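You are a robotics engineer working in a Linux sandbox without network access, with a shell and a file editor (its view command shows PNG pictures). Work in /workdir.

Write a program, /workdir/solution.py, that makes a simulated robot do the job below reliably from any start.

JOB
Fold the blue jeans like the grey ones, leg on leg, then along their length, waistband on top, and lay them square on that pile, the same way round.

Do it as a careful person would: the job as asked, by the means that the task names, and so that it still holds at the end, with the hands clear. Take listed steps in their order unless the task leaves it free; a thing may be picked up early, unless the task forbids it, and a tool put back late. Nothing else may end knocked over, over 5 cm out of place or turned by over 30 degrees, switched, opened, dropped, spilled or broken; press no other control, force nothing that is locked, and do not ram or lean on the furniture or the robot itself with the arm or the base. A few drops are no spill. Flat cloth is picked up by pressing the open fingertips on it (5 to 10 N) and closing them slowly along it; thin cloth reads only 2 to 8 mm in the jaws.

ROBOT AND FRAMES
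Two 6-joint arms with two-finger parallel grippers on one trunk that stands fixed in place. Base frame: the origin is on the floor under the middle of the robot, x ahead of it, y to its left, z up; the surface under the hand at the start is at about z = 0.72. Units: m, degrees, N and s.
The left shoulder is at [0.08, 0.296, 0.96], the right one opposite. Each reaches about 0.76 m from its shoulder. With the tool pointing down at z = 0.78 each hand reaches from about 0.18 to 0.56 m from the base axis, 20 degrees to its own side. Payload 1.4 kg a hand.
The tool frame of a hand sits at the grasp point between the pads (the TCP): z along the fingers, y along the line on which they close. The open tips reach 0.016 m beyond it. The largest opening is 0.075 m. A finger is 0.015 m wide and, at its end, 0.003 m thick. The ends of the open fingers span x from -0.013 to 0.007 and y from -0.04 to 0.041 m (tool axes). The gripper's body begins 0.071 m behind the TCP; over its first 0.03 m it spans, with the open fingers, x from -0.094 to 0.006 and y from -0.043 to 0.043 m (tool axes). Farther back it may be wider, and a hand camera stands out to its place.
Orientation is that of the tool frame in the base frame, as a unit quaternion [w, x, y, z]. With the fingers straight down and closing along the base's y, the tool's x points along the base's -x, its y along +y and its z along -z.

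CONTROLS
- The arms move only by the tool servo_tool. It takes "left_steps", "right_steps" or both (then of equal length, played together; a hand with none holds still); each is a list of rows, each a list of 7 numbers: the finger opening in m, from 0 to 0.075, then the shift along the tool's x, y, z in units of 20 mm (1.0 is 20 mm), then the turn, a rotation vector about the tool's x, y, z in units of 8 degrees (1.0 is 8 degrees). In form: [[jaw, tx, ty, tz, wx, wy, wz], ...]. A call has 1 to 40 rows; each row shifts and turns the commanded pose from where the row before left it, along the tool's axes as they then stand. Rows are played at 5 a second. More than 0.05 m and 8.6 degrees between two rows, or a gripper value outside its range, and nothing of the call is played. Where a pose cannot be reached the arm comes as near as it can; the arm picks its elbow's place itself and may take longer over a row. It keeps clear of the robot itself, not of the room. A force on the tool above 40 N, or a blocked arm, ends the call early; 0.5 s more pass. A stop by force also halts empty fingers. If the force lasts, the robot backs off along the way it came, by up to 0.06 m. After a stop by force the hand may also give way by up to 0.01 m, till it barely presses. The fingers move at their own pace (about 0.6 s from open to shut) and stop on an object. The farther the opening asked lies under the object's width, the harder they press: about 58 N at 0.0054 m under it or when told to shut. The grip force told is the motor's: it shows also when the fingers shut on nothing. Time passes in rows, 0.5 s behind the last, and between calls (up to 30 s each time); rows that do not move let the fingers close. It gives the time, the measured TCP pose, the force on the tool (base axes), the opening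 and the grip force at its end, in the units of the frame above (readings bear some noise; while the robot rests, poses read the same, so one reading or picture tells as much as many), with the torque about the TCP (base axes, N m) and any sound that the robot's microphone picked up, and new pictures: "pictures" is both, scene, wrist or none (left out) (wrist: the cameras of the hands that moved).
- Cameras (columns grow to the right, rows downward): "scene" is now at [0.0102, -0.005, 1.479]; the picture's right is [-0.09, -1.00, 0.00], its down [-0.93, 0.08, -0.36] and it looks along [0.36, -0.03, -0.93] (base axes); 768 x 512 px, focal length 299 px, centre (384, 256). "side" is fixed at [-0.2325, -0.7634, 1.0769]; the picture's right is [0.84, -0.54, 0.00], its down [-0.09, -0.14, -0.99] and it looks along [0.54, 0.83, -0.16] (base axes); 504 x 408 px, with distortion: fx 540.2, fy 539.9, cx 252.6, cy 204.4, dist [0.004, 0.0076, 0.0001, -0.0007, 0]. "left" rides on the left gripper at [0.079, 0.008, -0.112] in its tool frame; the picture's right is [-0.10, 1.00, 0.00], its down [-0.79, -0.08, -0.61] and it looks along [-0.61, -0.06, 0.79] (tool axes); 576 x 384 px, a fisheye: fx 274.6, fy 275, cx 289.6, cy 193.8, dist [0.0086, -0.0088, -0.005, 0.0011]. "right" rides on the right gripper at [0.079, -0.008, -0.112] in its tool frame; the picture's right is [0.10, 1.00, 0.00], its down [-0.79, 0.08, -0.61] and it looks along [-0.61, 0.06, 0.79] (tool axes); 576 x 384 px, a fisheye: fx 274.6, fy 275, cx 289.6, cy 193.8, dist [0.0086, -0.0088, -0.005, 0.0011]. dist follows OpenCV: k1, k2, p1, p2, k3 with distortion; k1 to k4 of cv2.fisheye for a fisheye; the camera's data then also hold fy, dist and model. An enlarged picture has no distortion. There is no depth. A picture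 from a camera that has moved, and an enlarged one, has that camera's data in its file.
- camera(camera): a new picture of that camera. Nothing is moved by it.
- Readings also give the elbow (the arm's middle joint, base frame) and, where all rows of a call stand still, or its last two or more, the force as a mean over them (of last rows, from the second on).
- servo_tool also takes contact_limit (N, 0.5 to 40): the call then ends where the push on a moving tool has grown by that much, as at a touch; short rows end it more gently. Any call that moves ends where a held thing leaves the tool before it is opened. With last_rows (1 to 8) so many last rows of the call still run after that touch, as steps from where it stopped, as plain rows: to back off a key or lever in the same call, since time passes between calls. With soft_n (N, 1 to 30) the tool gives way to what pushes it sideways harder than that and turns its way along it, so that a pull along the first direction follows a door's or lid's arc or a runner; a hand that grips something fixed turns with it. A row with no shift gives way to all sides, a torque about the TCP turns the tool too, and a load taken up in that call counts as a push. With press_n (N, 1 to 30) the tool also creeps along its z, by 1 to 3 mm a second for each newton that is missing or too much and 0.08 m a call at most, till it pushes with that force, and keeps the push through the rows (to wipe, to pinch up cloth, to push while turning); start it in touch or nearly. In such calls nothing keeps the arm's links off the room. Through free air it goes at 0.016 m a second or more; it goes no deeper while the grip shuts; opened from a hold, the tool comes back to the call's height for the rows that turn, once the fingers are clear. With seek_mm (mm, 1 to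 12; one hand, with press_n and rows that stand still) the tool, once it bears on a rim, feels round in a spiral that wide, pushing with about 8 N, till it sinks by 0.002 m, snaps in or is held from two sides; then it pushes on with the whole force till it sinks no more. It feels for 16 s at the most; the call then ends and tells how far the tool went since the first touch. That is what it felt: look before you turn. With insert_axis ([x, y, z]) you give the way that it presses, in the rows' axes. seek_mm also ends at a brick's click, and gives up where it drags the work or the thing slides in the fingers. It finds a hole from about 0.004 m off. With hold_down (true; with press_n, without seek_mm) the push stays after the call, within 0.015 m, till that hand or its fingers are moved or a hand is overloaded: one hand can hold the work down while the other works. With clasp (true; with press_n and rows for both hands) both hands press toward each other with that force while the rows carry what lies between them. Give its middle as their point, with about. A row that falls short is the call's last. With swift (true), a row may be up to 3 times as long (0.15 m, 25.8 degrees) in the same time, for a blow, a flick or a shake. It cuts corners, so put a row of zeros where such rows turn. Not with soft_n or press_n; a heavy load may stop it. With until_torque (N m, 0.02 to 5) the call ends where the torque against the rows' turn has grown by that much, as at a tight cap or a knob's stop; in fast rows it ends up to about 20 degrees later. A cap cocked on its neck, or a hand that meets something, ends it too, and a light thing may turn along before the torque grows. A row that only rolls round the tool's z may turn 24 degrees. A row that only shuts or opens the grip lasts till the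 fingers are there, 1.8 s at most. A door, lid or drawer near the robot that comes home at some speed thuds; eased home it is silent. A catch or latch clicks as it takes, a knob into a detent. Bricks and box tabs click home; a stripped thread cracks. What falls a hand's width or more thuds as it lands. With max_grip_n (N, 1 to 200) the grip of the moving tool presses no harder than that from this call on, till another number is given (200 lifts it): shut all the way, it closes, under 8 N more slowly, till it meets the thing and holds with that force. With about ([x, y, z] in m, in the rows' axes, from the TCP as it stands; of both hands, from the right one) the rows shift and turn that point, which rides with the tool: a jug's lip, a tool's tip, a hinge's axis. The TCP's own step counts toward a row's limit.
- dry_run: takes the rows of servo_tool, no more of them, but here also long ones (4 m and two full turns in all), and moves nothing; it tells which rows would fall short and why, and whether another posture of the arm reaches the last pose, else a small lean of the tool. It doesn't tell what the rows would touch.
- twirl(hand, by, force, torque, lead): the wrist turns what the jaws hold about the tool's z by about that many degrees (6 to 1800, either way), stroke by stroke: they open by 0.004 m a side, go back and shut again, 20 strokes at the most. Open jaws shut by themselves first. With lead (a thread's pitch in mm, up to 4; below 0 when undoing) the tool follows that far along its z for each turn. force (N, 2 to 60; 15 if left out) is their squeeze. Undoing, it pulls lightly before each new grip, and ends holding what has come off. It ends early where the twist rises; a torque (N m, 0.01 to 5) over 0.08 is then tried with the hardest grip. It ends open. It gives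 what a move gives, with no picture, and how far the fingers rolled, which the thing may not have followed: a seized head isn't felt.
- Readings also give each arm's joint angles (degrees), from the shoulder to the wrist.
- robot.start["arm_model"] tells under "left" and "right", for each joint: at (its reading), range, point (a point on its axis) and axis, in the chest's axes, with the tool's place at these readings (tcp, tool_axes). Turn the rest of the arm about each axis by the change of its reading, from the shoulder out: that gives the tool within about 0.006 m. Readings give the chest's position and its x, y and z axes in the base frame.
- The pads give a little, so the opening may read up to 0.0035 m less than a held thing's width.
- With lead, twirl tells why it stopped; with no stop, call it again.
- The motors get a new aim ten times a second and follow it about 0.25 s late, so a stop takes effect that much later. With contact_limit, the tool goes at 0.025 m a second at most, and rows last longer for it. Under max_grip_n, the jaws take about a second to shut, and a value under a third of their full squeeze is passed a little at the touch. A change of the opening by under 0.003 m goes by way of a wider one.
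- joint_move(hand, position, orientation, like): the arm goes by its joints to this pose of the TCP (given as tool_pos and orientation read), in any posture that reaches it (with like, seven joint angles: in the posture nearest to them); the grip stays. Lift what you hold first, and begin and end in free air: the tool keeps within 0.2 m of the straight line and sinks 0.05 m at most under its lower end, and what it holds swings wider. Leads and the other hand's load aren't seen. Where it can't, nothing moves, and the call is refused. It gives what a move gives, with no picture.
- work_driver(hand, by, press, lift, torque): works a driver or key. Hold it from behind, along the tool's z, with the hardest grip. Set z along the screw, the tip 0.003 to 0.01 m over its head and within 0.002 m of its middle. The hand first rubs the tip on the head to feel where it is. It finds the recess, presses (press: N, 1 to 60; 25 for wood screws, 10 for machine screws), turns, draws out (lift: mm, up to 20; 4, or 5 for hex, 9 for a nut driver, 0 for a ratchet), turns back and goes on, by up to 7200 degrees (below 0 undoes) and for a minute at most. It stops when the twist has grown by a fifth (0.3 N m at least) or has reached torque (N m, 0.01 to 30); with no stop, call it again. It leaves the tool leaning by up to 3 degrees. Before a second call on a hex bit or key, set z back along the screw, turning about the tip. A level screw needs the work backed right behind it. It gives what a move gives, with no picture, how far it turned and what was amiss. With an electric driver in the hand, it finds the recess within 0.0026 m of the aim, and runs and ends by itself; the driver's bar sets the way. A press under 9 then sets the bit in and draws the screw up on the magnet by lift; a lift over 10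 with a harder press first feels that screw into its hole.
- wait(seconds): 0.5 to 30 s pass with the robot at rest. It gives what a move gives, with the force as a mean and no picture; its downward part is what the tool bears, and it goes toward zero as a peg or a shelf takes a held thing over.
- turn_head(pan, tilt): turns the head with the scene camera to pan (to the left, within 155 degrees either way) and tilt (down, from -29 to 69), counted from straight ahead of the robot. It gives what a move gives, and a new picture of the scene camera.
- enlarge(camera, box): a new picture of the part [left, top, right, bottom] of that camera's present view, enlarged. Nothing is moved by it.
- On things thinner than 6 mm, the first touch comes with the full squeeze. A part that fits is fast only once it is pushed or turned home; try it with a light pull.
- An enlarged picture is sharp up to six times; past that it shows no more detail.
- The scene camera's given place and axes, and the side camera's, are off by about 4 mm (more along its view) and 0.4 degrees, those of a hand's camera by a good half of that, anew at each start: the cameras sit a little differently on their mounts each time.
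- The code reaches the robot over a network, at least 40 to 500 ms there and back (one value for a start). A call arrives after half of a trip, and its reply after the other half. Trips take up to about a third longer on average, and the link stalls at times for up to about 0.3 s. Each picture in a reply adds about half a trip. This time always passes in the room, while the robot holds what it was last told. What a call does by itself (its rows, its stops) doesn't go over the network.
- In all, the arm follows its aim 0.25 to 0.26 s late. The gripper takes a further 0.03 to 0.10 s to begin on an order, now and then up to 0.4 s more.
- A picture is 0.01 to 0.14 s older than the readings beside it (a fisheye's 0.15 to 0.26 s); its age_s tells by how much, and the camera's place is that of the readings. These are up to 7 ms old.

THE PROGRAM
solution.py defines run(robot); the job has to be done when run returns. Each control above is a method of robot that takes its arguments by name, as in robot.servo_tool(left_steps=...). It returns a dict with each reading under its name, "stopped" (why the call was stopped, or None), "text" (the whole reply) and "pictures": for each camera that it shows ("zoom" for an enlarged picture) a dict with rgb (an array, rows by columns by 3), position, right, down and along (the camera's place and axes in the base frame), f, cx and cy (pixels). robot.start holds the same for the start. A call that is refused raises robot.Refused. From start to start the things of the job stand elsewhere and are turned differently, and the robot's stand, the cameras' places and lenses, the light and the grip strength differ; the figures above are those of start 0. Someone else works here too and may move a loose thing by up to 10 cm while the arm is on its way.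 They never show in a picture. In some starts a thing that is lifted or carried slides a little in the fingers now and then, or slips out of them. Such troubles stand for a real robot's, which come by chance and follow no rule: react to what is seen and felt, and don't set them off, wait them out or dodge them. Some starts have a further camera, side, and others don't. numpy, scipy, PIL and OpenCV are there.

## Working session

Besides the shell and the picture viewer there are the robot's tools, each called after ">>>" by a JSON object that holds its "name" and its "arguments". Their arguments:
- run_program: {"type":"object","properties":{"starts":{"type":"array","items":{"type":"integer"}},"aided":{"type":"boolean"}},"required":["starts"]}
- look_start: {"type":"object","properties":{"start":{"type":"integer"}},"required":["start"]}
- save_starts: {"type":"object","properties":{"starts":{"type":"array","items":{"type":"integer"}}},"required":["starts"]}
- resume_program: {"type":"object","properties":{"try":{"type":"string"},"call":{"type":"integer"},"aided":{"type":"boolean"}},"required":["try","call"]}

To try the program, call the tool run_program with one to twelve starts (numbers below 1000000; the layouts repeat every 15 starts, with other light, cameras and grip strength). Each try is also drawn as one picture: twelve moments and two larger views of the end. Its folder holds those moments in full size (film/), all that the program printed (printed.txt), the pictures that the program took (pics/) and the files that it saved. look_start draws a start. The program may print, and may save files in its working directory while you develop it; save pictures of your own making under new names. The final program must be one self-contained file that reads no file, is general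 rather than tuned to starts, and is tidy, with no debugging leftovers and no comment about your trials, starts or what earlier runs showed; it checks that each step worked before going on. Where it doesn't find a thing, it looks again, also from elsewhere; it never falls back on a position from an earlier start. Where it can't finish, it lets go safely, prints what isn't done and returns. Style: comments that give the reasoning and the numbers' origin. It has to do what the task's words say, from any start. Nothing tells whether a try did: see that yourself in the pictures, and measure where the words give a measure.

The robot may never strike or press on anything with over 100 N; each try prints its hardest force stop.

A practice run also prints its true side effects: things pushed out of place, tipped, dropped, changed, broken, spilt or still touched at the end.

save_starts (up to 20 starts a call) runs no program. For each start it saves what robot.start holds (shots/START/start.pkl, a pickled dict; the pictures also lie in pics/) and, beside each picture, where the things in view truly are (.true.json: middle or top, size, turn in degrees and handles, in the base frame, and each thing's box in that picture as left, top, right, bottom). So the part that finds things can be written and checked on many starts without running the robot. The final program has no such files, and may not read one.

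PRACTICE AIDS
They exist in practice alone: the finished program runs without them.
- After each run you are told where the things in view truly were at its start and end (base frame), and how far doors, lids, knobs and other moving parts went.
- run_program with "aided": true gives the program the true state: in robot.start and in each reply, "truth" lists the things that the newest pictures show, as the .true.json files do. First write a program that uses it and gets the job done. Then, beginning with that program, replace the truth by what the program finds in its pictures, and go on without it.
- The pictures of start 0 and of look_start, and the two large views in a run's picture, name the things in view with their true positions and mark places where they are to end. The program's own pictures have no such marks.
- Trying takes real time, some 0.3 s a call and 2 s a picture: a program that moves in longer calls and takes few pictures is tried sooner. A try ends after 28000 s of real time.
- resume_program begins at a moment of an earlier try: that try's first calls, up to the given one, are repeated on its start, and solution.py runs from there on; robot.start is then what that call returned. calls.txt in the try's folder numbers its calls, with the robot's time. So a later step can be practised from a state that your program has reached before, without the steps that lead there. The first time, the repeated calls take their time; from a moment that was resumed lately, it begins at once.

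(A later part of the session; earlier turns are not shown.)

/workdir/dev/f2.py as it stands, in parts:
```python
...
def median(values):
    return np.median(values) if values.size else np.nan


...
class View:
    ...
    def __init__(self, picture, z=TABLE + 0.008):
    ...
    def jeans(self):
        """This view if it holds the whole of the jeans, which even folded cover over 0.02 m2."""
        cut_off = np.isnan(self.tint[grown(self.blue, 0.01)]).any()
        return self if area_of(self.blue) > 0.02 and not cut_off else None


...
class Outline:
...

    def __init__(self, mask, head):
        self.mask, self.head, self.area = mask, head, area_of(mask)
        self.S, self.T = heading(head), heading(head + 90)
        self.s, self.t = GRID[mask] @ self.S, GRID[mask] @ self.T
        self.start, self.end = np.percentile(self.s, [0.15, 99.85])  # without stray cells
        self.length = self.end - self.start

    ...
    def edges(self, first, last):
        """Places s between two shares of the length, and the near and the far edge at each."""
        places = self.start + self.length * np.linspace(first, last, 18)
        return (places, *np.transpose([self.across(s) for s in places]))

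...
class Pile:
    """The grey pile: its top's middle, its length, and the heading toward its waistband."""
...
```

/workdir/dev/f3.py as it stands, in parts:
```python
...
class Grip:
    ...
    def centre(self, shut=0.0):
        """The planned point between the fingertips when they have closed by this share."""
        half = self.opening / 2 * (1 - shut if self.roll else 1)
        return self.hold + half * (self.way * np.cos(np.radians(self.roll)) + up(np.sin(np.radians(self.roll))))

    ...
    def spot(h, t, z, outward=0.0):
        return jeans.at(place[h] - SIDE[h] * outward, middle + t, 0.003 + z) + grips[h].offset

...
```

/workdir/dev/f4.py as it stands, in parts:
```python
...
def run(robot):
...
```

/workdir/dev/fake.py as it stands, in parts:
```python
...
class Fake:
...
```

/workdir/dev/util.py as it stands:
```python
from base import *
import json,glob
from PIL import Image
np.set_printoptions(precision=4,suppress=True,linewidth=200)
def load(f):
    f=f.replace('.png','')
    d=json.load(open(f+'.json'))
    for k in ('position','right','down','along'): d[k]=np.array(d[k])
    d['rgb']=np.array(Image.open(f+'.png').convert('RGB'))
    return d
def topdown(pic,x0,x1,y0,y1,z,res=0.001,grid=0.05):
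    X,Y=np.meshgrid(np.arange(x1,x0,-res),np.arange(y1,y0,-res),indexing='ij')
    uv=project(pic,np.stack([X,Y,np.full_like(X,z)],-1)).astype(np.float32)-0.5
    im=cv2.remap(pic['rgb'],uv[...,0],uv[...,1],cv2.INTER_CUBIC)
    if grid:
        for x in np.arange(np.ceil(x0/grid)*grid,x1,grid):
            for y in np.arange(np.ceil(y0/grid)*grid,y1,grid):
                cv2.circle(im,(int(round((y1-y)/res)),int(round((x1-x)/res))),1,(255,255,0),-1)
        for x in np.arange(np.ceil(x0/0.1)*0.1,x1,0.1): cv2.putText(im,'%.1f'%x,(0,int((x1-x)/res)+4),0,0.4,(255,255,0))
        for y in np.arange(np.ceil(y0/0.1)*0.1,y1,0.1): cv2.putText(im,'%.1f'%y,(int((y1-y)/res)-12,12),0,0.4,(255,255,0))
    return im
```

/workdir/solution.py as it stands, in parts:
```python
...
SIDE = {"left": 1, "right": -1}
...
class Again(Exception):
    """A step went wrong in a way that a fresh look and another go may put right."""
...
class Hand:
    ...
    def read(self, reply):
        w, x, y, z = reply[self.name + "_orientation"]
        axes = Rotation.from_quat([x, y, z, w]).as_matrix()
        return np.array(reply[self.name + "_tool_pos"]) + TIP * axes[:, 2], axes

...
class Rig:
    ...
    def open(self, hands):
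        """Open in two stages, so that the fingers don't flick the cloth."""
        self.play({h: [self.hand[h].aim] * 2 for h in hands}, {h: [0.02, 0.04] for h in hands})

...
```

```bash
        grips = {h: grip for h, grip in grips.items() if fixes[h] is not None}
        if not grips or attempt == 3:
            return
        for h, grip in grips.items():  # most of the way, since the edge gives a little under the finger
            grip.shift += 0.8 * fixes[h] * min(1, 0.03 / (np.linalg.norm(fixes[h]) + 1e-6))
            if np.linalg.norm(grip.shift) > 0.055:  # more than arm and camera can be off together
                raise Again("the cloth is not where it was seen")


def shut_and_lift(rig, grips):
    """Close at 3 cm a second and lift by 2 cm. A 0.3 mm tremble keeps the joints from sticking."""
    count = int(np.ceil(max(grip.opening for grip in grips.values()) / 0.006))
    shares = np.r_[np.arange(1, count + 1) / count, 1, 1]
    paths = {h: [(grip.centre(share) + grip.shift + up(0.0003 * (k % 2)), grip.set) for k, share in enumerate(shares)]
             for h, grip in grips.items()}
    rig.play(paths, {h: grip.opening * (1 - shares) for h, grip in grips.items()},
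             {h: [grip.squeeze] * len(shares) for h, grip in grips.items()})
    for h, grip in grips.items():
        grip.held = paths[h][-1][0]
    rig.go({h: [(grip.held + up(0.02), grip.set)] for h, grip in grips.items()}, step=0.008, rest=1)


def pick_up(rig, grips):
    """Take the cloth with each hand. The opening tells how many layers it has: about 1 mm each."""
    rig.unpark(grips)
    while True:
        set_down(rig, grips)
        shut_and_lift(rig, grips)
        log('  w', list(grips), [rig.width(h) for h in grips], 't', rig.reply['time'])  #D
        grips = {h: grip for h, grip in grips.items() if not grip.least <= rig.width(h) <= grip.most}
        if not grips:
            return
        log('  MISS', list(grips))  #D
        for h, grip in grips.items():
            if grip.misses == len(grip.moves):
                raise Again("the fingers get no good grip on the cloth")
            grip.after_miss(rig.width(h))
        rig.open(grips)


def end_scoop(rig, h, jeans, t, sign, depth, opening, moves, flip=None, **options):
    """A scoop at t under the jeans' start (sign -1) or end (+1), that far in; moves as (deeper, along t)."""
    way, yaw = sign * jeans.S, jeans.head + 90
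    edge = jeans.at(jeans.along(t)[int(sign > 0)], t, 0.003)

    def axes(tip, rolled):  # a lean along the edge keeps the fingers square to it
        return rig.arm[h].reach(tip, rolled(downward(yaw + (flip or 0))), yaw if flip is None else None)[0]

    return Grip(edge - depth * way, way, opening, axes, [(edge, way, 0.005)],
                moves=[side * jeans.T - deeper * way for deeper, side in moves], force=4, **options)


def release(rig, poses, ahead, opening, nudge):
    """Open, go on ahead by nudge, which rolls out the edge that the grip had turned back, and rise."""
    count = max(1, int(np.ceil(nudge / 0.012)))
    steps = [(0.0005, 0), (0.001, 0), (0.0015, 0)]  # all but still while the fingers part
    steps += [(nudge * share, 0.003 * share) for share in np.arange(1, count + 1) / count]
    steps += [(nudge + 0.004, z) for z in (0.015, 0.04, 0.07)]
    jaws = [opening / 2] + [opening] * (len(steps) - 2) + [max(opening, 0.05)]
    rig.play({h: [(tip + ahead * on + up(z), axes) for on, z in steps] for h, (tip, axes) in poses.items()},
             {h: jaws for h in poses})


def attempt(step, rig, *args, hands=HANDS):
    """Do a step. If it goes wrong, let go; the look that follows decides what is left to do."""
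    try:
        step(rig, *args)
        return True
    except Again as reason:
        print("Looking again:", reason)
        log('AGAIN', step.__name__, reason)  #D
        rig.let_go(hands)
        return False


# -------------------------------------------------------------------------------- step 1: leg on leg

def seam_pleat(rig, h, jeans):
    """A pleat on the far outer seam: the left hand's just below the waistband, the right's at the hem."""
    sign = -SIDE[h]  # along s, toward this hand's end
    t = jeans.across(jeans.start + 0.02 if h == "left" else jeans.end - 0.025)[1] - 0.025
    end = jeans.along(t)[int(sign > 0)]
    yaw = jeans.head + 90
    if h == "left":  # 8 cm from the end both fingers are off the stiff waistband; the seam flares here
        s = end + 0.08
        yaw += np.degrees(np.arctan2(jeans.across(s + 0.02)[1] - jeans.across(s - 0.02)[1], 0.04))
        edge = jeans.at(s, jeans.across(s)[1], 0.003)
    else:  # 3.6 cm from the end the outer finger is 1 cm inside the hem
        s = end - 0.036
        edge = jeans.at(s, jeans.across(s - 0.01)[1], 0.003)
    out, way, opening = heading(yaw), heading(yaw - 90 * sign), 0.05

    def axes(tip, rolled):  # leaning out, for the far seam lies beyond an upright hand's reach
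        return rolled(rig.arm[h].reach(tip, leaned(downward(yaw), 20, yaw), yaw, 24)[0])

    # One finger's width inside the seam, a pleat takes the leg's front and back, over 2.8 mm. Less
    # is its front alone, or the seam slipping off: then go further in and away from the end.
    moves = [-a * out - b * way for a, b in ((0.003, 0.006), (0.003, 0.006), (-0.004, -0.008), (0.006, 0.006))]
    edges = [(edge, out, 0.004), (jeans.at(end, t, 0.003), sign * jeans.S, 0.008)]
    return Grip(edge - 0.016 * out - way * opening / 2, way, opening, axes, edges, 0.0028, moves,
                bulge=0.006 if h == "left" else 0.003)


def fold_legs(rig, jeans):
    """Take the far leg's outer seam and carry it over the jeans' middle line onto the near one."""
    middle = np.median(jeans.edges(0.04, 0.96)[1:], axis=None) if False else np.median(np.mean(jeans.edges(0.04, 0.96)[1:], axis=0))
    grips = {h: seam_pleat(rig, h, jeans) for h in HANDS}
    # Where each hand holds, along s and from the middle line; a pleat draws in 6 mm of the seam.
    place = {h: grip.centre() @ jeans.S for h, grip in grips.items()}
    span = {h: grip.centre() @ jeans.T - middle + 0.006 for h, grip in grips.items()}
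    pick_up(rig, grips)

    def spot(h, t, z, outward=0.0):
        return jeans.at(place[h] - SIDE[h] * outward, middle + t, 0.003 + z) + grips[h].offset

    # Pinching may have dragged the jeans away from the robot: the near edge tells by how much.
    now = Outline(View(rig.picture()).blue, jeans.head)
    dragged = {h: np.clip(np.median([now.across(s)[0] - jeans.across(s)[0] for s in jeans.start + vec(*places)]), -0.03, 0.05)
               for h, places in (("left", (0.07, 0.1, 0.13)), ("right", (0.5, 0.56, 0.62)))}
    log('  off', grips['left'].offset, grips['right'].offset, 'drift', dragged['left'], dragged['right'])  #D
    # The seam lands ahead of the fingers by what they hold and by the cloth that rises to them, and
    # it is drawn taut only afterwards. x = 0.232 is as near as the fingers get to the platform.
    draw = 0.018
    land = {h: min(span[h] - ahead - dragged[h], spot(h, 0, 0)[0] - draw - 0.232)
            for h, ahead in (("left", 0.05), ("right", 0.038))}

    def axes(h, tip, share):
        """On the way, each hand turns 45 degrees and leans inward, which twists the seam over with it.

        Till the platform is near it also leans further out, so that the seam hangs ahead of it.
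        """
        start = grips[h].set
        lean = np.degrees(np.arcsin(start[0, 2]))
        final = leaned(downward(jeans.head + 90 - 45 * SIDE[h]), 20, -90 * SIDE[h])
        between = blend(leaned(start, -lean, 0), final, min(1, 1.3 * share))
        room = np.clip((tip[0] - 0.27) / 0.0025, 0, 45)
        return rig.arm[h].reach(tip, leaned(between, min(room, lean + 30 * share), 0), 0)[0]

    # The waist is one piece with the near half, so the left hand keeps to a slightly slack circle
    # about the middle line. The leg is free below the crotch: the right hand goes lower and 4 cm
    # inward, which keeps the leg from being pulled off the table between the two hands.
    ways = {"left": [(spot("left", span["left"] - 0.02, 0.045, 0.01), grips["left"].set)],
            "right": [(spot("right", span["right"] - 0.022, 0.06, -0.04), grips["right"].set)]}
    arc = ((45, 0.61, 0.098), (70, 0.31, 0.115), (92, 0, 0.106), (110, -0.35, 0.089), (130, -0.65, 0.064), (152, -0.9, 0.038))
    for share, (angle, part, z) in zip(np.arange(1, 7) / 6, arc):
        radius = (span["left"] - 0.012) * (1 - share) + land["left"] * share
        tips = {"left": spot("left", radius * np.cos(np.radians(angle)), 0.95 * radius * np.sin(np.radians(angle)), 0.005),
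                "right": spot("right", part * (span if part > 0 else land)["right"], z - 0.003, -0.04)}
        for h in HANDS:
            ways[h].append((tips[h], axes(h, tips[h], share)))
    final = {h: axes(h, spot(h, -land[h] - draw, 0.007), 1) for h in HANDS}
    for h, outward in (("left", 0.005), ("right", -0.04)):
        ways[h].append((spot(h, -land[h], 0.017, outward), final[h]))
    try:
        rig.carry({h: way[:2] for h, way in ways.items()}, step=0.025, rest=1)
        rig.carry({h: way[2:] for h, way in ways.items()}, step=0.025, rest=1)
    except Again:
        # Short of the top of the arc a dropped end falls back, so lay the other one back beside it.
        back = {h: [pose for pose in way[::-1] if (pose[0] - rig.tip(h)) @ jeans.T > 0] + [(grips[h].held + up(0.005), grips[h].set)]
                for h, way in ways.items() if rig.holds(h) and rig.tip(h) @ jeans.T > middle - 0.04}
        for h, way in back.items():
            rig.go({h: way}, step=0.025)
        if back or not any(map(rig.holds, HANDS)):
            raise
    # Low over the near leg: stretch the seam between the hands, draw the leg taut, and set it down.
    for t, z, outward in ((0, 0.017, 0.013), (draw, 0.017, 0.013), (draw, 0.009, 0)):
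        poses = {h: (spot(h, -land[h] - t, z, outward), final[h]) for h in HANDS}
        rig.go({h: [poses[h]] for h in HANDS}, step=0.008, rest=int(outward > 0))
    release(rig, poses, -jeans.T, 0.04, 0)


def turned_back_edges(picture, jeans):
    """For each hand: where the top leg's seam lies over 4.5 cm inside the near edge, and by how much.

    It is sought at the hip, the thigh and the calf, to 2 cm short of the other seams there.
    """
    found = {}
    for h, s, depth in (("left", 0.27, 0.14), ("left", 0.075, 0.115), ("right", 0.53, 0.11)):
        edge, inside = outer_seam(picture, jeans, s, depth)
        if inside > 0.045:
            found.setdefault(h, (edge, inside))
    return found


def stroke_out(rig, edges, way):
    """Set nearly shut fingers just behind a turned-back edge and open them toward it.

    Rolled by 12 degrees, one finger pins the leg with 3 N while the other sweeps up and turns the
    edge over. An edge wider than the opening is pushed on from there, with the pin lifted.
    """
    roll, count, paths, jaws = 12, 6, {}, {}
    slant = way * np.cos(np.radians(roll)) + up(np.sin(np.radians(roll)))
    for h, (edge, inside) in edges.items():
        stroke = inside + 0.014  # from a finger's width behind the seam
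        start = level(edge - way * stroke) + up(TABLE + 0.005)
        axes = leaned(downward(bearing(-way) - 90 * SIDE[h]), roll, bearing(way))
        axes = rig.arm[h].reach(start + way * 0.03, axes, -90 * SIDE[h])[0]
        widest, further = min(JAW, stroke + 0.005), max(0, stroke - JAW - 0.012)
        jaws[h] = [0.005] * 4 + list(np.linspace(0.005, widest, count + 1)) + [widest] * 5
        heights = [0.025, 0.012, 0.004] + [0] * (count + 3) + [0.006, 0.008, 0.025, 0.045]
        shares = [0] * (count + 6) + [0.3, 0.8, 1, 1]
        paths[h] = [(start + slant * jaw / 2 + way * further * share + up(z), axes)
                    for jaw, z, share in zip(jaws[h], heights, shares)]
        rig.hand[h].jaw = 0.005
    rig.unpark(edges)
    rig.go({h: [(path[0][0] + up(0.02), path[0][1])] for h, path in paths.items()})
    rig.play(paths, jaws, {h: [0, 0, 0, 1.5] + [3] * (count + 2) + [0] * 4 for h in edges})


def leg_on_leg(rig):
    """Returns the outline of the jeans with one leg on the other."""
    spread = jeans = spread_outline(look(rig).blue)
    waist, hems = (np.ptp(spread.across(s)) for s in (spread.start + 0.03, spread.end - 0.03))
    if waist > hems:  # spread legs stand wider than the waist
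        raise Stuck("the jeans don't lie with their waist to the left")
    for _ in range(TRIES):
        attempt(fold_legs, rig, jeans)
        view = look(rig)
        if area_of(view.blue) < 0.85 * spread.area:
            break
        jeans = spread_outline(view.blue)
    jeans = legs_outline(view.blue, spread.head)
    log('strip', jeans.length, jeans.area, jeans.head, [np.ptp(jeans.across(jeans.start+s)) for s in (0.03,0.1,0.2,0.3,0.45,0.68)])  #D
    if jeans.area > 0.65 * spread.area or jeans.length < 0.9 * spread.length:  # half, and the gap's cloth
        raise Stuck("the legs don't lie on each other")
    for _ in range(TRIES):
        edges = turned_back_edges(rig.enlarge(view), jeans)
        if not edges:
            break
        stroke_out(rig, edges, -jeans.T)
        view = look(rig)
        jeans = legs_outline(view.blue, jeans.head)
        log('strip', jeans.length, jeans.area, jeans.head, [np.ptp(jeans.across(jeans.start+s)) for s in (0.03,0.1,0.2,0.3,0.45,0.68)])  #D
    return jeans


E
cat > f4.py <<'E'
# ------------------------------------------------------------------------ step 2: along their length

# Shares of the radius along and up: a half circle, 12 % low, so that the cloth stays slack.
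ARCH = ((0.1, 0.3), (0.4, 0.65), (0.8, 0.88), (1.2, 0.85), (1.55, 0.62), (1.8, 0.35), (2.0, 0.0))


def swing(rig, h, start, goal, yaw, hover=0.0):
    """Poses that fold an end over. The fingers lead by 15 degrees going up and trail coming down."""
    radius, ahead = np.linalg.norm(level(goal - start)) / 2, bearing(goal - start)
    way = []
    for along, height in ARCH:
        tip = start + (goal - start) * along / 2 + up(max(height * radius, hover * (along > 1)))
        toward = ahead if h == "left" and along > 1 else None  # stretching across, it leans square to the fold
        way.append(rig.arm[h].pose(tip, leaned(downward(yaw), 15 * (1 - along), ahead), toward, 50))
    return way


def fold_hems(rig, legs, shorten):
    """Scoop up both hems, four layers and over 3 mm, and fold them in to shorten the jeans so much."""
    depth = 0.035
    grip = end_scoop(rig, "right", legs, legs.across(legs.end - 0.03).mean(), 1, depth, 0.055,
                     ((0, 0.015), (0, -0.03), (0.005, 0.015), (0, 0.02)), least=0.003, roll=12, squeeze=2.5)
    pick_up(rig, {"right": grip})
    # The grip travels twice its distance from the fold, whose bend takes up 18 mm more.
    goal = grip.held - legs.S * 2 * (shorten - depth + 0.018) + up(0.012)
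    way = swing(rig, "right", grip.held, goal, legs.head + 90)
    rig.carry({"right": way}, step=0.025, rest=1)
    release(rig, {"right": way[-1]}, -legs.S, 0.03, 0.03)


def wrist_plan(rig, end, head, pile):
    """For a bundle with this end and heading: (degrees missing, half turn or none) for the right wrist.

    The wrist has to take the bundle's end and to turn it to the pile's heading within its range.
    """
    arm, plans = rig.arm["right"], []
    for flip in (0, 180):
        scoop = turned(downward(head + 90 + flip), heading(head + 90), 20)
        taking = arm.reach(end - heading(head) * 0.04 + up(0.01), scoop, most=24)[1]
        hanging = pile.centre - heading(pile.head) * pile.length / 2 + up(TABLE + pile.length)
        laying = arm.reach(hanging, downward(pile.head + 90 + flip), pile.head, elbow=Arm.ELBOW)[1]
        plans.append((max(taking, laying), flip))
    return min(plans)


def near_line(legs):
    return np.median(legs.edges(0.55, 0.95)[1])


def fold_length(rig, jeans, pile):
    """Fold the hems in till the jeans are twice as long as the pile, then the waist over them.

    The left hand holds the waistband throughout, so it can draw the jeans along the table: away
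    from the pile, and to where both hands reach what they have to.
    """
    # Rolled steeply and pressing lightly, the outer finger gets under the stiff band. Its four layers
    # are 4 to 8.5 mm; more means that it has buckled in the jaws, and another place may do better.
    grip = end_scoop(rig, "left", jeans, jeans.across(jeans.start + 0.025).mean() + 0.005, -1, 0.05, 0.07,
                     ((0, 0.025), (0, -0.05), (0, 0.037), (0, -0.025)), least=0.004, most=0.0085, roll=22, squeeze=2)
    pick_up(rig, {"left": grip})
    t = grip.hold @ jeans.T
    inside = t - near_line(jeans) - 0.005  # the band is to land as far from the near edge as it lies now
    legs, pulled = jeans, 0.0

    def pull(distance):
        """Draw the jeans waist first. 1 cm takes up the slack; long pulls veer out, along the arm's reach."""
        nonlocal legs, pulled
        pulled += distance
        tip = grip.held - jeans.S * (pulled + 0.01) + jeans.T * 0.14 * distance * (distance > 0.1) + up(0.02)
        rig.carry({"left": [rig.arm["left"].pose(tip, grip.set, jeans.head + 180, 50)]}, step=0.02, rest=1)
        legs = legs_outline(look(rig, ["right"]).blue, legs.head)

    def landing():
        """The grip comes down 28 mm short of the hems' fold; the band reaches on to it."""
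        near = near_line(legs)
        return legs.at(legs.along(near + 0.09)[1] - 0.028, near + inside, 0.025)

    hem = jeans.at(jeans.end, jeans.across(jeans.end - 0.03).mean())
    beside, beyond = (pile.points - hem) @ jeans.T, (pile.points - hem) @ jeans.S
    room = beyond[(beside > -0.03) & (beside < 0.075)].min(initial=1)
    if room < 0.065:  # the rolled hand needs that much between the hems and the pile
        pull(0.08 - room)
    for tries in range(TRIES + 1):
        extra = legs.end - jeans.at(jeans.start - pulled, t) @ legs.S - (2 * pile.length + 0.005)
        log('  extra %.3f head %.1f room %.3f' % (extra, legs.head, room))  #D
        if extra < 0.07:  # under twice the grip's depth there is nothing to fold
            break
        if tries == TRIES:
            raise Stuck("the hems can't be folded in")
        attempt(fold_hems, rig, legs, extra, hands=["right"])
        legs = legs_outline(look(rig, ["right"]).blue, legs.head)

    # The shortest pull after which the left hand reaches the landing and the right wrist lacks 15
    # degrees at most, which the soft bundle forgives. Past 0.36 m the hems would leave its reach.
    plans = []
    for distance in np.arange(0, 0.36 - pulled, 0.025):
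        tip = landing() - legs.S * distance
        if not rig.arm["left"].reach(tip + legs.S * 0.02, downward(legs.head + 90), legs.head, 26, 50)[1]:
            end = tip + legs.S * 0.028 - legs.T * 0.025 - up(0.025)
            plans.append((max(wrist_plan(rig, end, legs.head, pile)[0], 15), distance))
            if plans[-1][0] == 15:
                break
    distance = min(plans, default=(0, 0.36 - pulled))[1]
    log('  pull %.3f' % distance, str(np.round(plans, 2).tolist()))  #D
    if distance:
        pull(distance)
    yaw = legs.head + 90
    way = swing(rig, "left", rig.hand["left"].aim[0] - up(0.02), landing(), yaw, 0.02)
    way.append(rig.arm["left"].pose(landing(), leaned(downward(yaw), -5, legs.head), legs.head, 50))
    rig.carry({"left": way}, step=0.025, rest=2)
    release(rig, {"left": way[-1]}, legs.S, 0.04, 0.02)


def checked_bundle(rig, view, head, pile):
    """The outline of the folded jeans, if they are of the pile's size and the waistband is on top."""
    bundle = Outline(view.blue, head).aligned(0.15, 0.85)
    width = np.ptp(bundle.t)
    log('bundle', bundle.length, bundle.area, width, bundle.head)  #D
    if abs(bundle.length - pile.length) > pile.length / 3 or width > pile.length:
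        raise Stuck("the folded jeans are not of the pile's size")
    end = bundle.at(bundle.end, bundle.across(bundle.end - 0.05).mean(), 0.025)
    waistband_seen(rig.enlarge(view), end, bundle.head)
    return bundle


def in_thirds(rig, jeans, pile):
    """Returns the outline of the bundle; s runs toward its waistband."""
    for _ in range(TRIES):
        attempt(fold_length, rig, jeans, pile)
        view = look(rig)
        if Outline(view.blue, jeans.head).length < 1.5 * pile.length:
            break
        jeans = legs_outline(view.blue, jeans.head)
    return checked_bundle(rig, view, jeans.head, pile)


# ----------------------------------------------------------------------------- step 3: onto the pile

def lay_on_pile(rig, bundle, pile):
    """Scoop the bundle at its waistband, let it hang, swing it over the pile and drape it there."""
    arm = rig.arm["right"]
    near, far = np.median(bundle.edges(0.15, 0.6)[1:], axis=1)
    t = (near + far) / 2 - 0.008  # under its weight's middle: the outer seams are the thicker side
    length = bundle.along(t)[1] - bundle.start
    flip = wrist_plan(rig, bundle.at(bundle.start + length, t), bundle.head, pile)[1]
    # Twelve layers read over 10.5 mm; less has left out the waistband, so go deeper.
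    grip = end_scoop(rig, "right", bundle, t, 1, 0.058, JAW, ((0.007, 0), (0, 0.012), (0, -0.024), (0, 0.012)), flip,
                     least=0.0105, roll=20, squeeze=2.5)
    pick_up(rig, {"right": grip})
    hang = grip.hold @ bundle.S - bundle.start
    aside = grip.hold @ bundle.T - (near + far) / 2
    log('  near far', near, far, 'flip', flip, 'hang', hang, 'aside', aside)  #D

    def holding(tip, yaw, lean, toward=None):
        return arm.pose(tip, leaned(downward(yaw + flip), lean, yaw + 90 + 2 * flip), toward, elbow=Arm.ELBOW + 1)

    def draping(centre, head):
        """From hanging over the pile's near end, up to its far end, as the cloth lays itself down.

        The bundle's foot is combed 2 cm along the pile first, so that it can't tuck under, and the
        grip ends 2 cm past its place, for the bend that stays between it and the pile.
        """
        last = centre + heading(head) * (hang - length / 2 + 0.02) + heading(head + 90) * aside
        steps = ((1.0, 1.15), (0.98, 0.93), (0.7, 0.85), (0.42, 0.62), (0.18, 0.33), (0, 0))
        return [holding(last - heading(head) * back * (hang + 0.02) + up(TABLE + Pile.HEIGHT + 0.012 + high * hang),
                        head + 90, 0, pile.head) for back, high in steps]

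    def target():
        """The hanging hips pull the cloth 5 mm to the right, and a flipped hand twists it 4 degrees left."""
        return pile.centre + heading(pile.head + 90) * 0.005, pile.head - 4 * flip / 180

    def polar(tip, axes):
        return vec(np.linalg.norm(level(tip) - arm.foot), arm.azimuth(tip), tip[2], yaw_and_lean(axes, arm.azimuth(tip))[0])

    # Rise over the bundle, so that it peels off the table instead of being dragged.
    way = [holding(grip.held - bundle.S * back * hang + up(z), bundle.head + 90, 15, bundle.head + 180 if flip else None)
           for back, z in ((0.05, 0.04), (0.2, 0.55 * hang), (0.25, hang), (0.1, hang + 0.05))]
    rig.carry({"right": way}, step=0.022)
    # Swing about the arm's foot, drawn in to 0.36 m, where the hand can stand upright at this height.
    centre, head = target()
    down = draping(centre, head)
    first, last = polar(*way[-1]), polar(*down[0])
    way = []
    for share in np.arange(1, 6) / 6:
        radius, azimuth, z, yaw = first + (last - first) * share
        radius = min(radius, 0.36 + (first[0] - 0.36) * (1 - share) ** 3)
        way.append(holding(arm.foot + heading(azimuth) * radius + up(z + (last[2] - z) * share), yaw - flip, 15 * (1 - share)))
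    rig.carry({"right": way + down[:1]}, step=0.022, rest=5, pictures="scene")  # a second for the swaying
    if pile.follow(rig.reply["pictures"]["scene"]):
        centre, head = target()
        down = draping(centre, head)
        rig.carry({"right": down[:1]}, step=0.015, rest=4)

    # Measure while still holding on. If it lies over 2 cm or 8 degrees off, lift it and lay it again,
    # making up for most of the error; far larger figures come from a hidden edge, not from the cloth.
    for tries_left in reversed(range(TRIES)):
        rig.carry({"right": down[1:]}, step=0.02, rest=2, pictures="scene")
        off, skew = pile.misfit(rig.reply["pictures"]["scene"], length, far - near)
        log('  misfit', off, skew, 't', rig.reply['time'])  #D
        distance = np.linalg.norm(off)
        if not tries_left or (distance < 0.02 and abs(skew) < 8) or distance > 0.07 or abs(skew) > 25:
            break
        centre, head = centre - 0.8 * off, head - 0.7 * skew
        rig.carry({"right": down[-2::-1]}, step=0.022)
        down = draping(centre, head)
        rig.carry({"right": down[:1]}, step=0.015, rest=4)

    # Open while going on: the outer finger slides out from under the band, the inner one smooths it.
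    tip, axes = down[-1]
    steps = ((0.005, 0), (0.012, 0), (0.02, 0), (0.028, 0.002), (0.032, 0.01), (0.034, 0.035), (0.034, 0.07), (0.034, 0.1))
    rig.play({"right": [(tip + heading(head) * on + up(z), axes) for on, z in steps]},
             {"right": [min(JAW, 0.015 * (k + 1)) for k in range(len(steps))]})


def onto_pile(rig, bundle):
    """Lay the bundle on the pile as it stands now, and measure the result with the hands clear."""
    width = np.median(np.ptp(bundle.edges(0.15, 0.6)[1:], axis=0))
    for _ in range(TRIES):
        pile = search(rig, Pile.find, "the grey pile")
        attempt(lay_on_pile, rig, bundle, pile)
        view = look(rig)
        if (view.blue & pile.mask).any():
            break
        bundle = checked_bundle(rig, view, bundle.head, pile)
    else:
        raise Stuck("the folded jeans can't be carried")
    off, skew = pile.misfit(view.picture, bundle.length, width)
    log('final', off, skew)  #D
    if np.linalg.norm(off) > 0.04 or abs(skew) > 15:
        raise Stuck("they lie %.0f mm and %.0f degrees off the pile" % (1000 * np.linalg.norm(off), abs(skew)))
    end = pile.centre + off + heading(pile.head + skew) * bundle.length / 2 + up(TABLE + Pile.HEIGHT + 0.025)
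    waistband_seen(rig.enlarge(view), end, pile.head + skew)
    print("Done: the jeans lie on the pile, %.0f mm and %.0f degrees off it." % (1000 * np.linalg.norm(off), abs(skew)))


def run(robot):
    rig = Rig(robot)
    left_to_do = ["folding leg on leg", "folding along their length", "laying them square on the pile"]
    try:
        rig.park()
        search(rig, Pile.find, "the grey pile")  # no use folding without the pattern to fold to
        jeans = leg_on_leg(rig)
        left_to_do.pop(0)
        bundle = in_thirds(rig, jeans, search(rig, Pile.find, "the grey pile"))
        left_to_do.pop(0)
        onto_pile(rig, bundle)
    except (Again, Stuck, robot.Refused) as reason:
        print("Not done: %s. Reason: %s." % (", ".join(left_to_do), reason))
        log('GAVE UP', reason)  #D
        for hand in rig.hand.values():
            hand.restart(rig.reply)
        rig.let_go()
E
cat > mf.sh <<'E'
#!/bin/bash
# mf.sh [clean]
cd /workdir/dev; cat f1.py f2.py f3.py f4.py > final.py
if [ "$1" = clean ]; then grep -v '  #D$' final.py > ../solution.py; else cp final.py ../solution.py; fi; python3 -m py_compile ../solution.py
E
chmod +x mf.sh; ./mf.sh; wc ../solution.py; python3 - <<'E'
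import pickle
s=pickle.load(open('/workdir/shots/0/start.pkl','rb'))
for h in ('left','right'):
    m=s['arm_model'][h]; print(m['point'][0],m['axis'][0],m['range'])
E
```

```text
 1204  8573 62493 ../solution.py
[0.06, 0.3, -0.0409] [0.0, 0.0, -1.0] [[-148.0, 173.0], [-88.0, 118.0], [0.0, 0.0], [2.0, 175.0], [-88.0, 88.0], [2.0, 178.0], [-118.0, 118.0]]
[0.06, -0.3, -0.0409] [0.0, 0.0, 1.0] [[-148.0, 173.0], [-88.0, 118.0], [0.0, 0.0], [2.0, 175.0], [-88.0, 88.0], [2.0, 178.0], [-118.0, 118.0]]
```

```bash
cd /workdir/dev; python3 - <<'E'
def sub(f,*pairs):
    s=open(f).read()
    for a,b in pairs:
        assert s.count(a)==1,(f,a,s.count(a)); s=s.replace(a,b)
    open(f,'w').write(s)
sub('f3.py',
("np.median(jeans.edges(0.04, 0.96)[1:], axis=None) if False else ",""),
("""    # Where each hand holds, along s and from the middle line; a pleat draws in 6 mm of the seam.
    place = {h: grip.centre() @ jeans.S for h, grip in grips.items()}
    span = {h: grip.centre() @ jeans.T - middle + 0.006 for h, grip in grips.items()}
""","""    # Where each hand holds: along s, less the half of its pleat that the seam between them loses,
    # and from the middle line, to 1 cm inside the seam.
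    place = {h: grip.edges[0][0] @ jeans.S + SIDE[h] * grip.opening / 2 for h, grip in grips.items()}
    span = {h: grip.edges[0][0] @ jeans.T - middle - 0.01 for h, grip in grips.items()}
"""),
("middle + t, 0.003 + z)","middle + t, z)"),
("""spot("left", radius * np.cos(np.radians(angle)), 0.95 * radius * np.sin(np.radians(angle)), 0.005),""",
 """spot("left", radius * np.cos(np.radians(angle)), 0.003 + 0.95 * radius * np.sin(np.radians(angle)), 0.005),"""),
("z - 0.003, -0.04)","z, -0.04)"),
("-land[h] - draw, 0.007)","-land[h] - draw, 0.01)"),
("spot(h, -land[h], 0.017, outward)","spot(h, -land[h], 0.02, outward)"),
("((0, 0.017, 0.013), (draw, 0.017, 0.013), (draw, 0.009, 0))","((0, 0.02, 0.013), (draw, 0.02, 0.013), (draw, 0.012, 0))"),
)
sub('f4.py',("yaw + 90 + 2 * flip","yaw + 90"),("if (view.blue & pile.mask).any():","if view.blue[pile.mask].mean() > 0.3:"))
sub('f2.py',("""    def __init__(self, mask, head):
""","""    def __init__(self, mask, head):
        if not mask.any():
            raise Again("the jeans are hidden")
"""))
E
./mf.sh; cat > fake2.py <<'E'
"""Kinematic stand-in for the final program; pictures come from a recorded run."""
import sys,pickle,glob,importlib.util,os
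from util import *
from fake import Fake
sp=importlib.util.spec_from_file_location('sol','/workdir/solution.py'); M=importlib.util.module_from_spec(sp); sp.loader.exec_module(M)
real=M.edge_error; M.edge_error=lambda *a,**k: real(*a,**k)*0+0.001
rel=M.release
def release(*a,**k):
    d=f.keep if f.stage==2 else f.d; rel(*a,**k); f.stage+=1; f.d=d
sw=M.swing
def swing(*a,**k): f.keep=f.d; return sw(*a,**k)
M.swing=swing; M.release=release
pu=M.pick_up
def pick_up(rig,grips):
    for g in grips.values(): g.most=1
    pu(rig,grips)
M.pick_up=pick_up
fo=M.Pile.follow
def follow(s,p): r=fo(s,p); f.stage+=1; f.d=np.zeros(3); return r
M.Pile.follow=follow
if 'flap' in sys.argv:
    sys.argv.remove('flap'); os_=M.outer_seam; M.outer_seam=lambda *a:(os_(*a)[0],0.1)
if os.path.exists('log.txt'): os.remove('log.txt')
for k in sys.argv[1:]:
    f=Fake(int(k),M); M.run(f); print('start',k,'time',round(f.t),'calls',f.n)
E
time python3 fake2.py 0 4 8; grep -v settle log.txt | head -80
```

```text
Not done: laying them square on the pile. Reason: the folded jeans are not of the pile's size.
start 0 time 125 calls 53
Done: the jeans lie on the pile, 5 mm and 12 degrees off it.
start 4 time 148 calls 58
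Not done: laying them square on the pile. Reason: they lie 39 mm and 18 degrees off the pile.
start 8 time 155 calls 63
pile [ 0.359 -0.507  0.   ] 0.0 0.264 [-0.2067 -0.04  ]
  w ['left', 'right'] [0.011 0.011] t 16.4
  off [-0.0231  0.     -0.    ] [-0.0237 -0.0002 -0.    ] drift 0.0 0.0
strip 0.7261 0.1113 -93.6073 [0.133  0.1642 0.1844 0.1741 0.1385 0.127 ]
  seam 0.27: 3 mm, 2
  seam 0.07: 22 mm, 1
  seam 0.53: 12 mm, 131
pile [ 0.359 -0.507  0.   ] 0.0 0.264 [-0.2075 -0.0392]
  w ['left'] [0.011] t 46.2
  extra 0.193 head -93.6 room 0.084
  w ['right'] [0.011] t 57.3
  extra 0.000 head -89.7 room 0.084
  pull 0.125 [[20.3, 0.0], [20.3, 0.02], [20.3, 0.05], [20.04, 0.08], [16.85, 0.1], [15.0, 0.12]]
bundle 0.2891 0.0515 0.193 -93.8476
  band [0.0035 0.0658 0.0913]
pile [ 0.381 -0.368  0.   ] 0.0 0.264 [-0.2042 -0.0401]
  w ['right'] [0.011] t 100.9
  near far 0.2462 0.4326 flip 0 hang 0.2261 aside -0.008
  bared 0.0
  misfit [-0.0296 -0.0973  0.    ] -19.0086 t 116.8
bundle 0.4126 0.0595 0.1836 -42.115
GAVE UP the folded jeans are not of the pile's size
pile [ 0.4357 -0.3877  0.    ] -10.008 0.2616 [-0.146   0.0389]
  w ['left', 'right'] [0.011 0.011] t 17.2
  off [-0.0246 -0.0048 -0.    ] [-0.0259 -0.0049 -0.    ] drift 0.0 0.0
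strip 0.7253 0.1127 -93.8901 [0.1351 0.1606 0.1766 0.1667 0.1444 0.1369]
  seam 0.27: 4 mm, 2
  seam 0.07: 99 mm, 1
  seam 0.53: 19 mm, 123
pile [ 0.4353 -0.3872  0.    ] -9.4623 0.2617 [-0.144   0.0341]
  w ['left'] [0.011] t 47.6
  extra 0.197 head -93.9 room 0.074
  w ['right'] [0.011] t 59.1
  extra 0.003 head -90.6 room 0.074
  pull 0.000 [[15.0, 0.0]]
bundle 0.2704 0.0509 0.2096 -92.3203
  band [0.0095 0.0802 0.044 ]
pile [ 0.4338 -0.3899  0.    ] -10.1247 0.2613 [-0.1429  0.0347]
  w ['right'] [0.011] t 100.8
  near far 0.2705 0.4585 flip 0 hang 0.2152 aside -0.008
  bared 0.0
  misfit [0.0059 0.0013 0.    ] 12.468 t 116.1
  misfit [0.0059 0.0013 0.    ] 12.468 t 128.0
  misfit [0.0059 0.0013 0.    ] 12.468 t 139.9
final [0.0044 0.0012 0.    ] 12.468
  band [0.0114 0.0109 0.032 ]
pile [ 0.5042 -0.4399  0.    ] -15.9454 0.2585 [-0.2439 -0.0661]
  w ['left', 'right'] [0.011 0.011] t 16.8
  off [-0.0295 -0.0023 -0.    ] [-0.0304 -0.0016 -0.    ] drift 0.0 0.0
strip 0.7131 0.1137 -91.8778 [0.1541 0.1795 0.1821 0.1722 0.1461 0.1321]
  seam 0.27: 11 mm, 79
  seam 0.07: 87 mm, 0
  seam 0.53: 27 mm, 75
pile [ 0.5043 -0.4399  0.    ] -15.9454 0.2588 [-0.2389 -0.0681]
  w ['left'] [0.011] t 47.6
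  extra 0.175 head -91.9 room 0.055
  w ['right'] [0.011] t 63.8
  extra -0.015 head -87.8 room 0.055
  pull 0.000 [[15.0, 0.0]]
bundle 0.2707 0.0561 0.2383 -91.0905
  band [0.0248 0.1022 0.0388]
pile [ 0.4979 -0.3998  0.    ] -15.9454 0.2591 [-0.2437 -0.0651]
  w ['right'] [0.011] t 108.1
  near far 0.3174 0.5292 flip 0 hang 0.215 aside -0.008
  bared 0.0
  misfit [-0.0129 -0.0363  0.    ] 17.9852 t 122.8
  misfit [-0.0129 -0.0363  0.    ] 17.9852 t 135.3
  misfit [-0.0129 -0.0363  0.    ] 17.9852 t 147.8
final [-0.0141 -0.0359  0.    ] 17.9852
GAVE UP they lie 39 mm and 18 degrees off the pile
real	0m5.639s
user	0m5.179s
sys	0m0.629s
```

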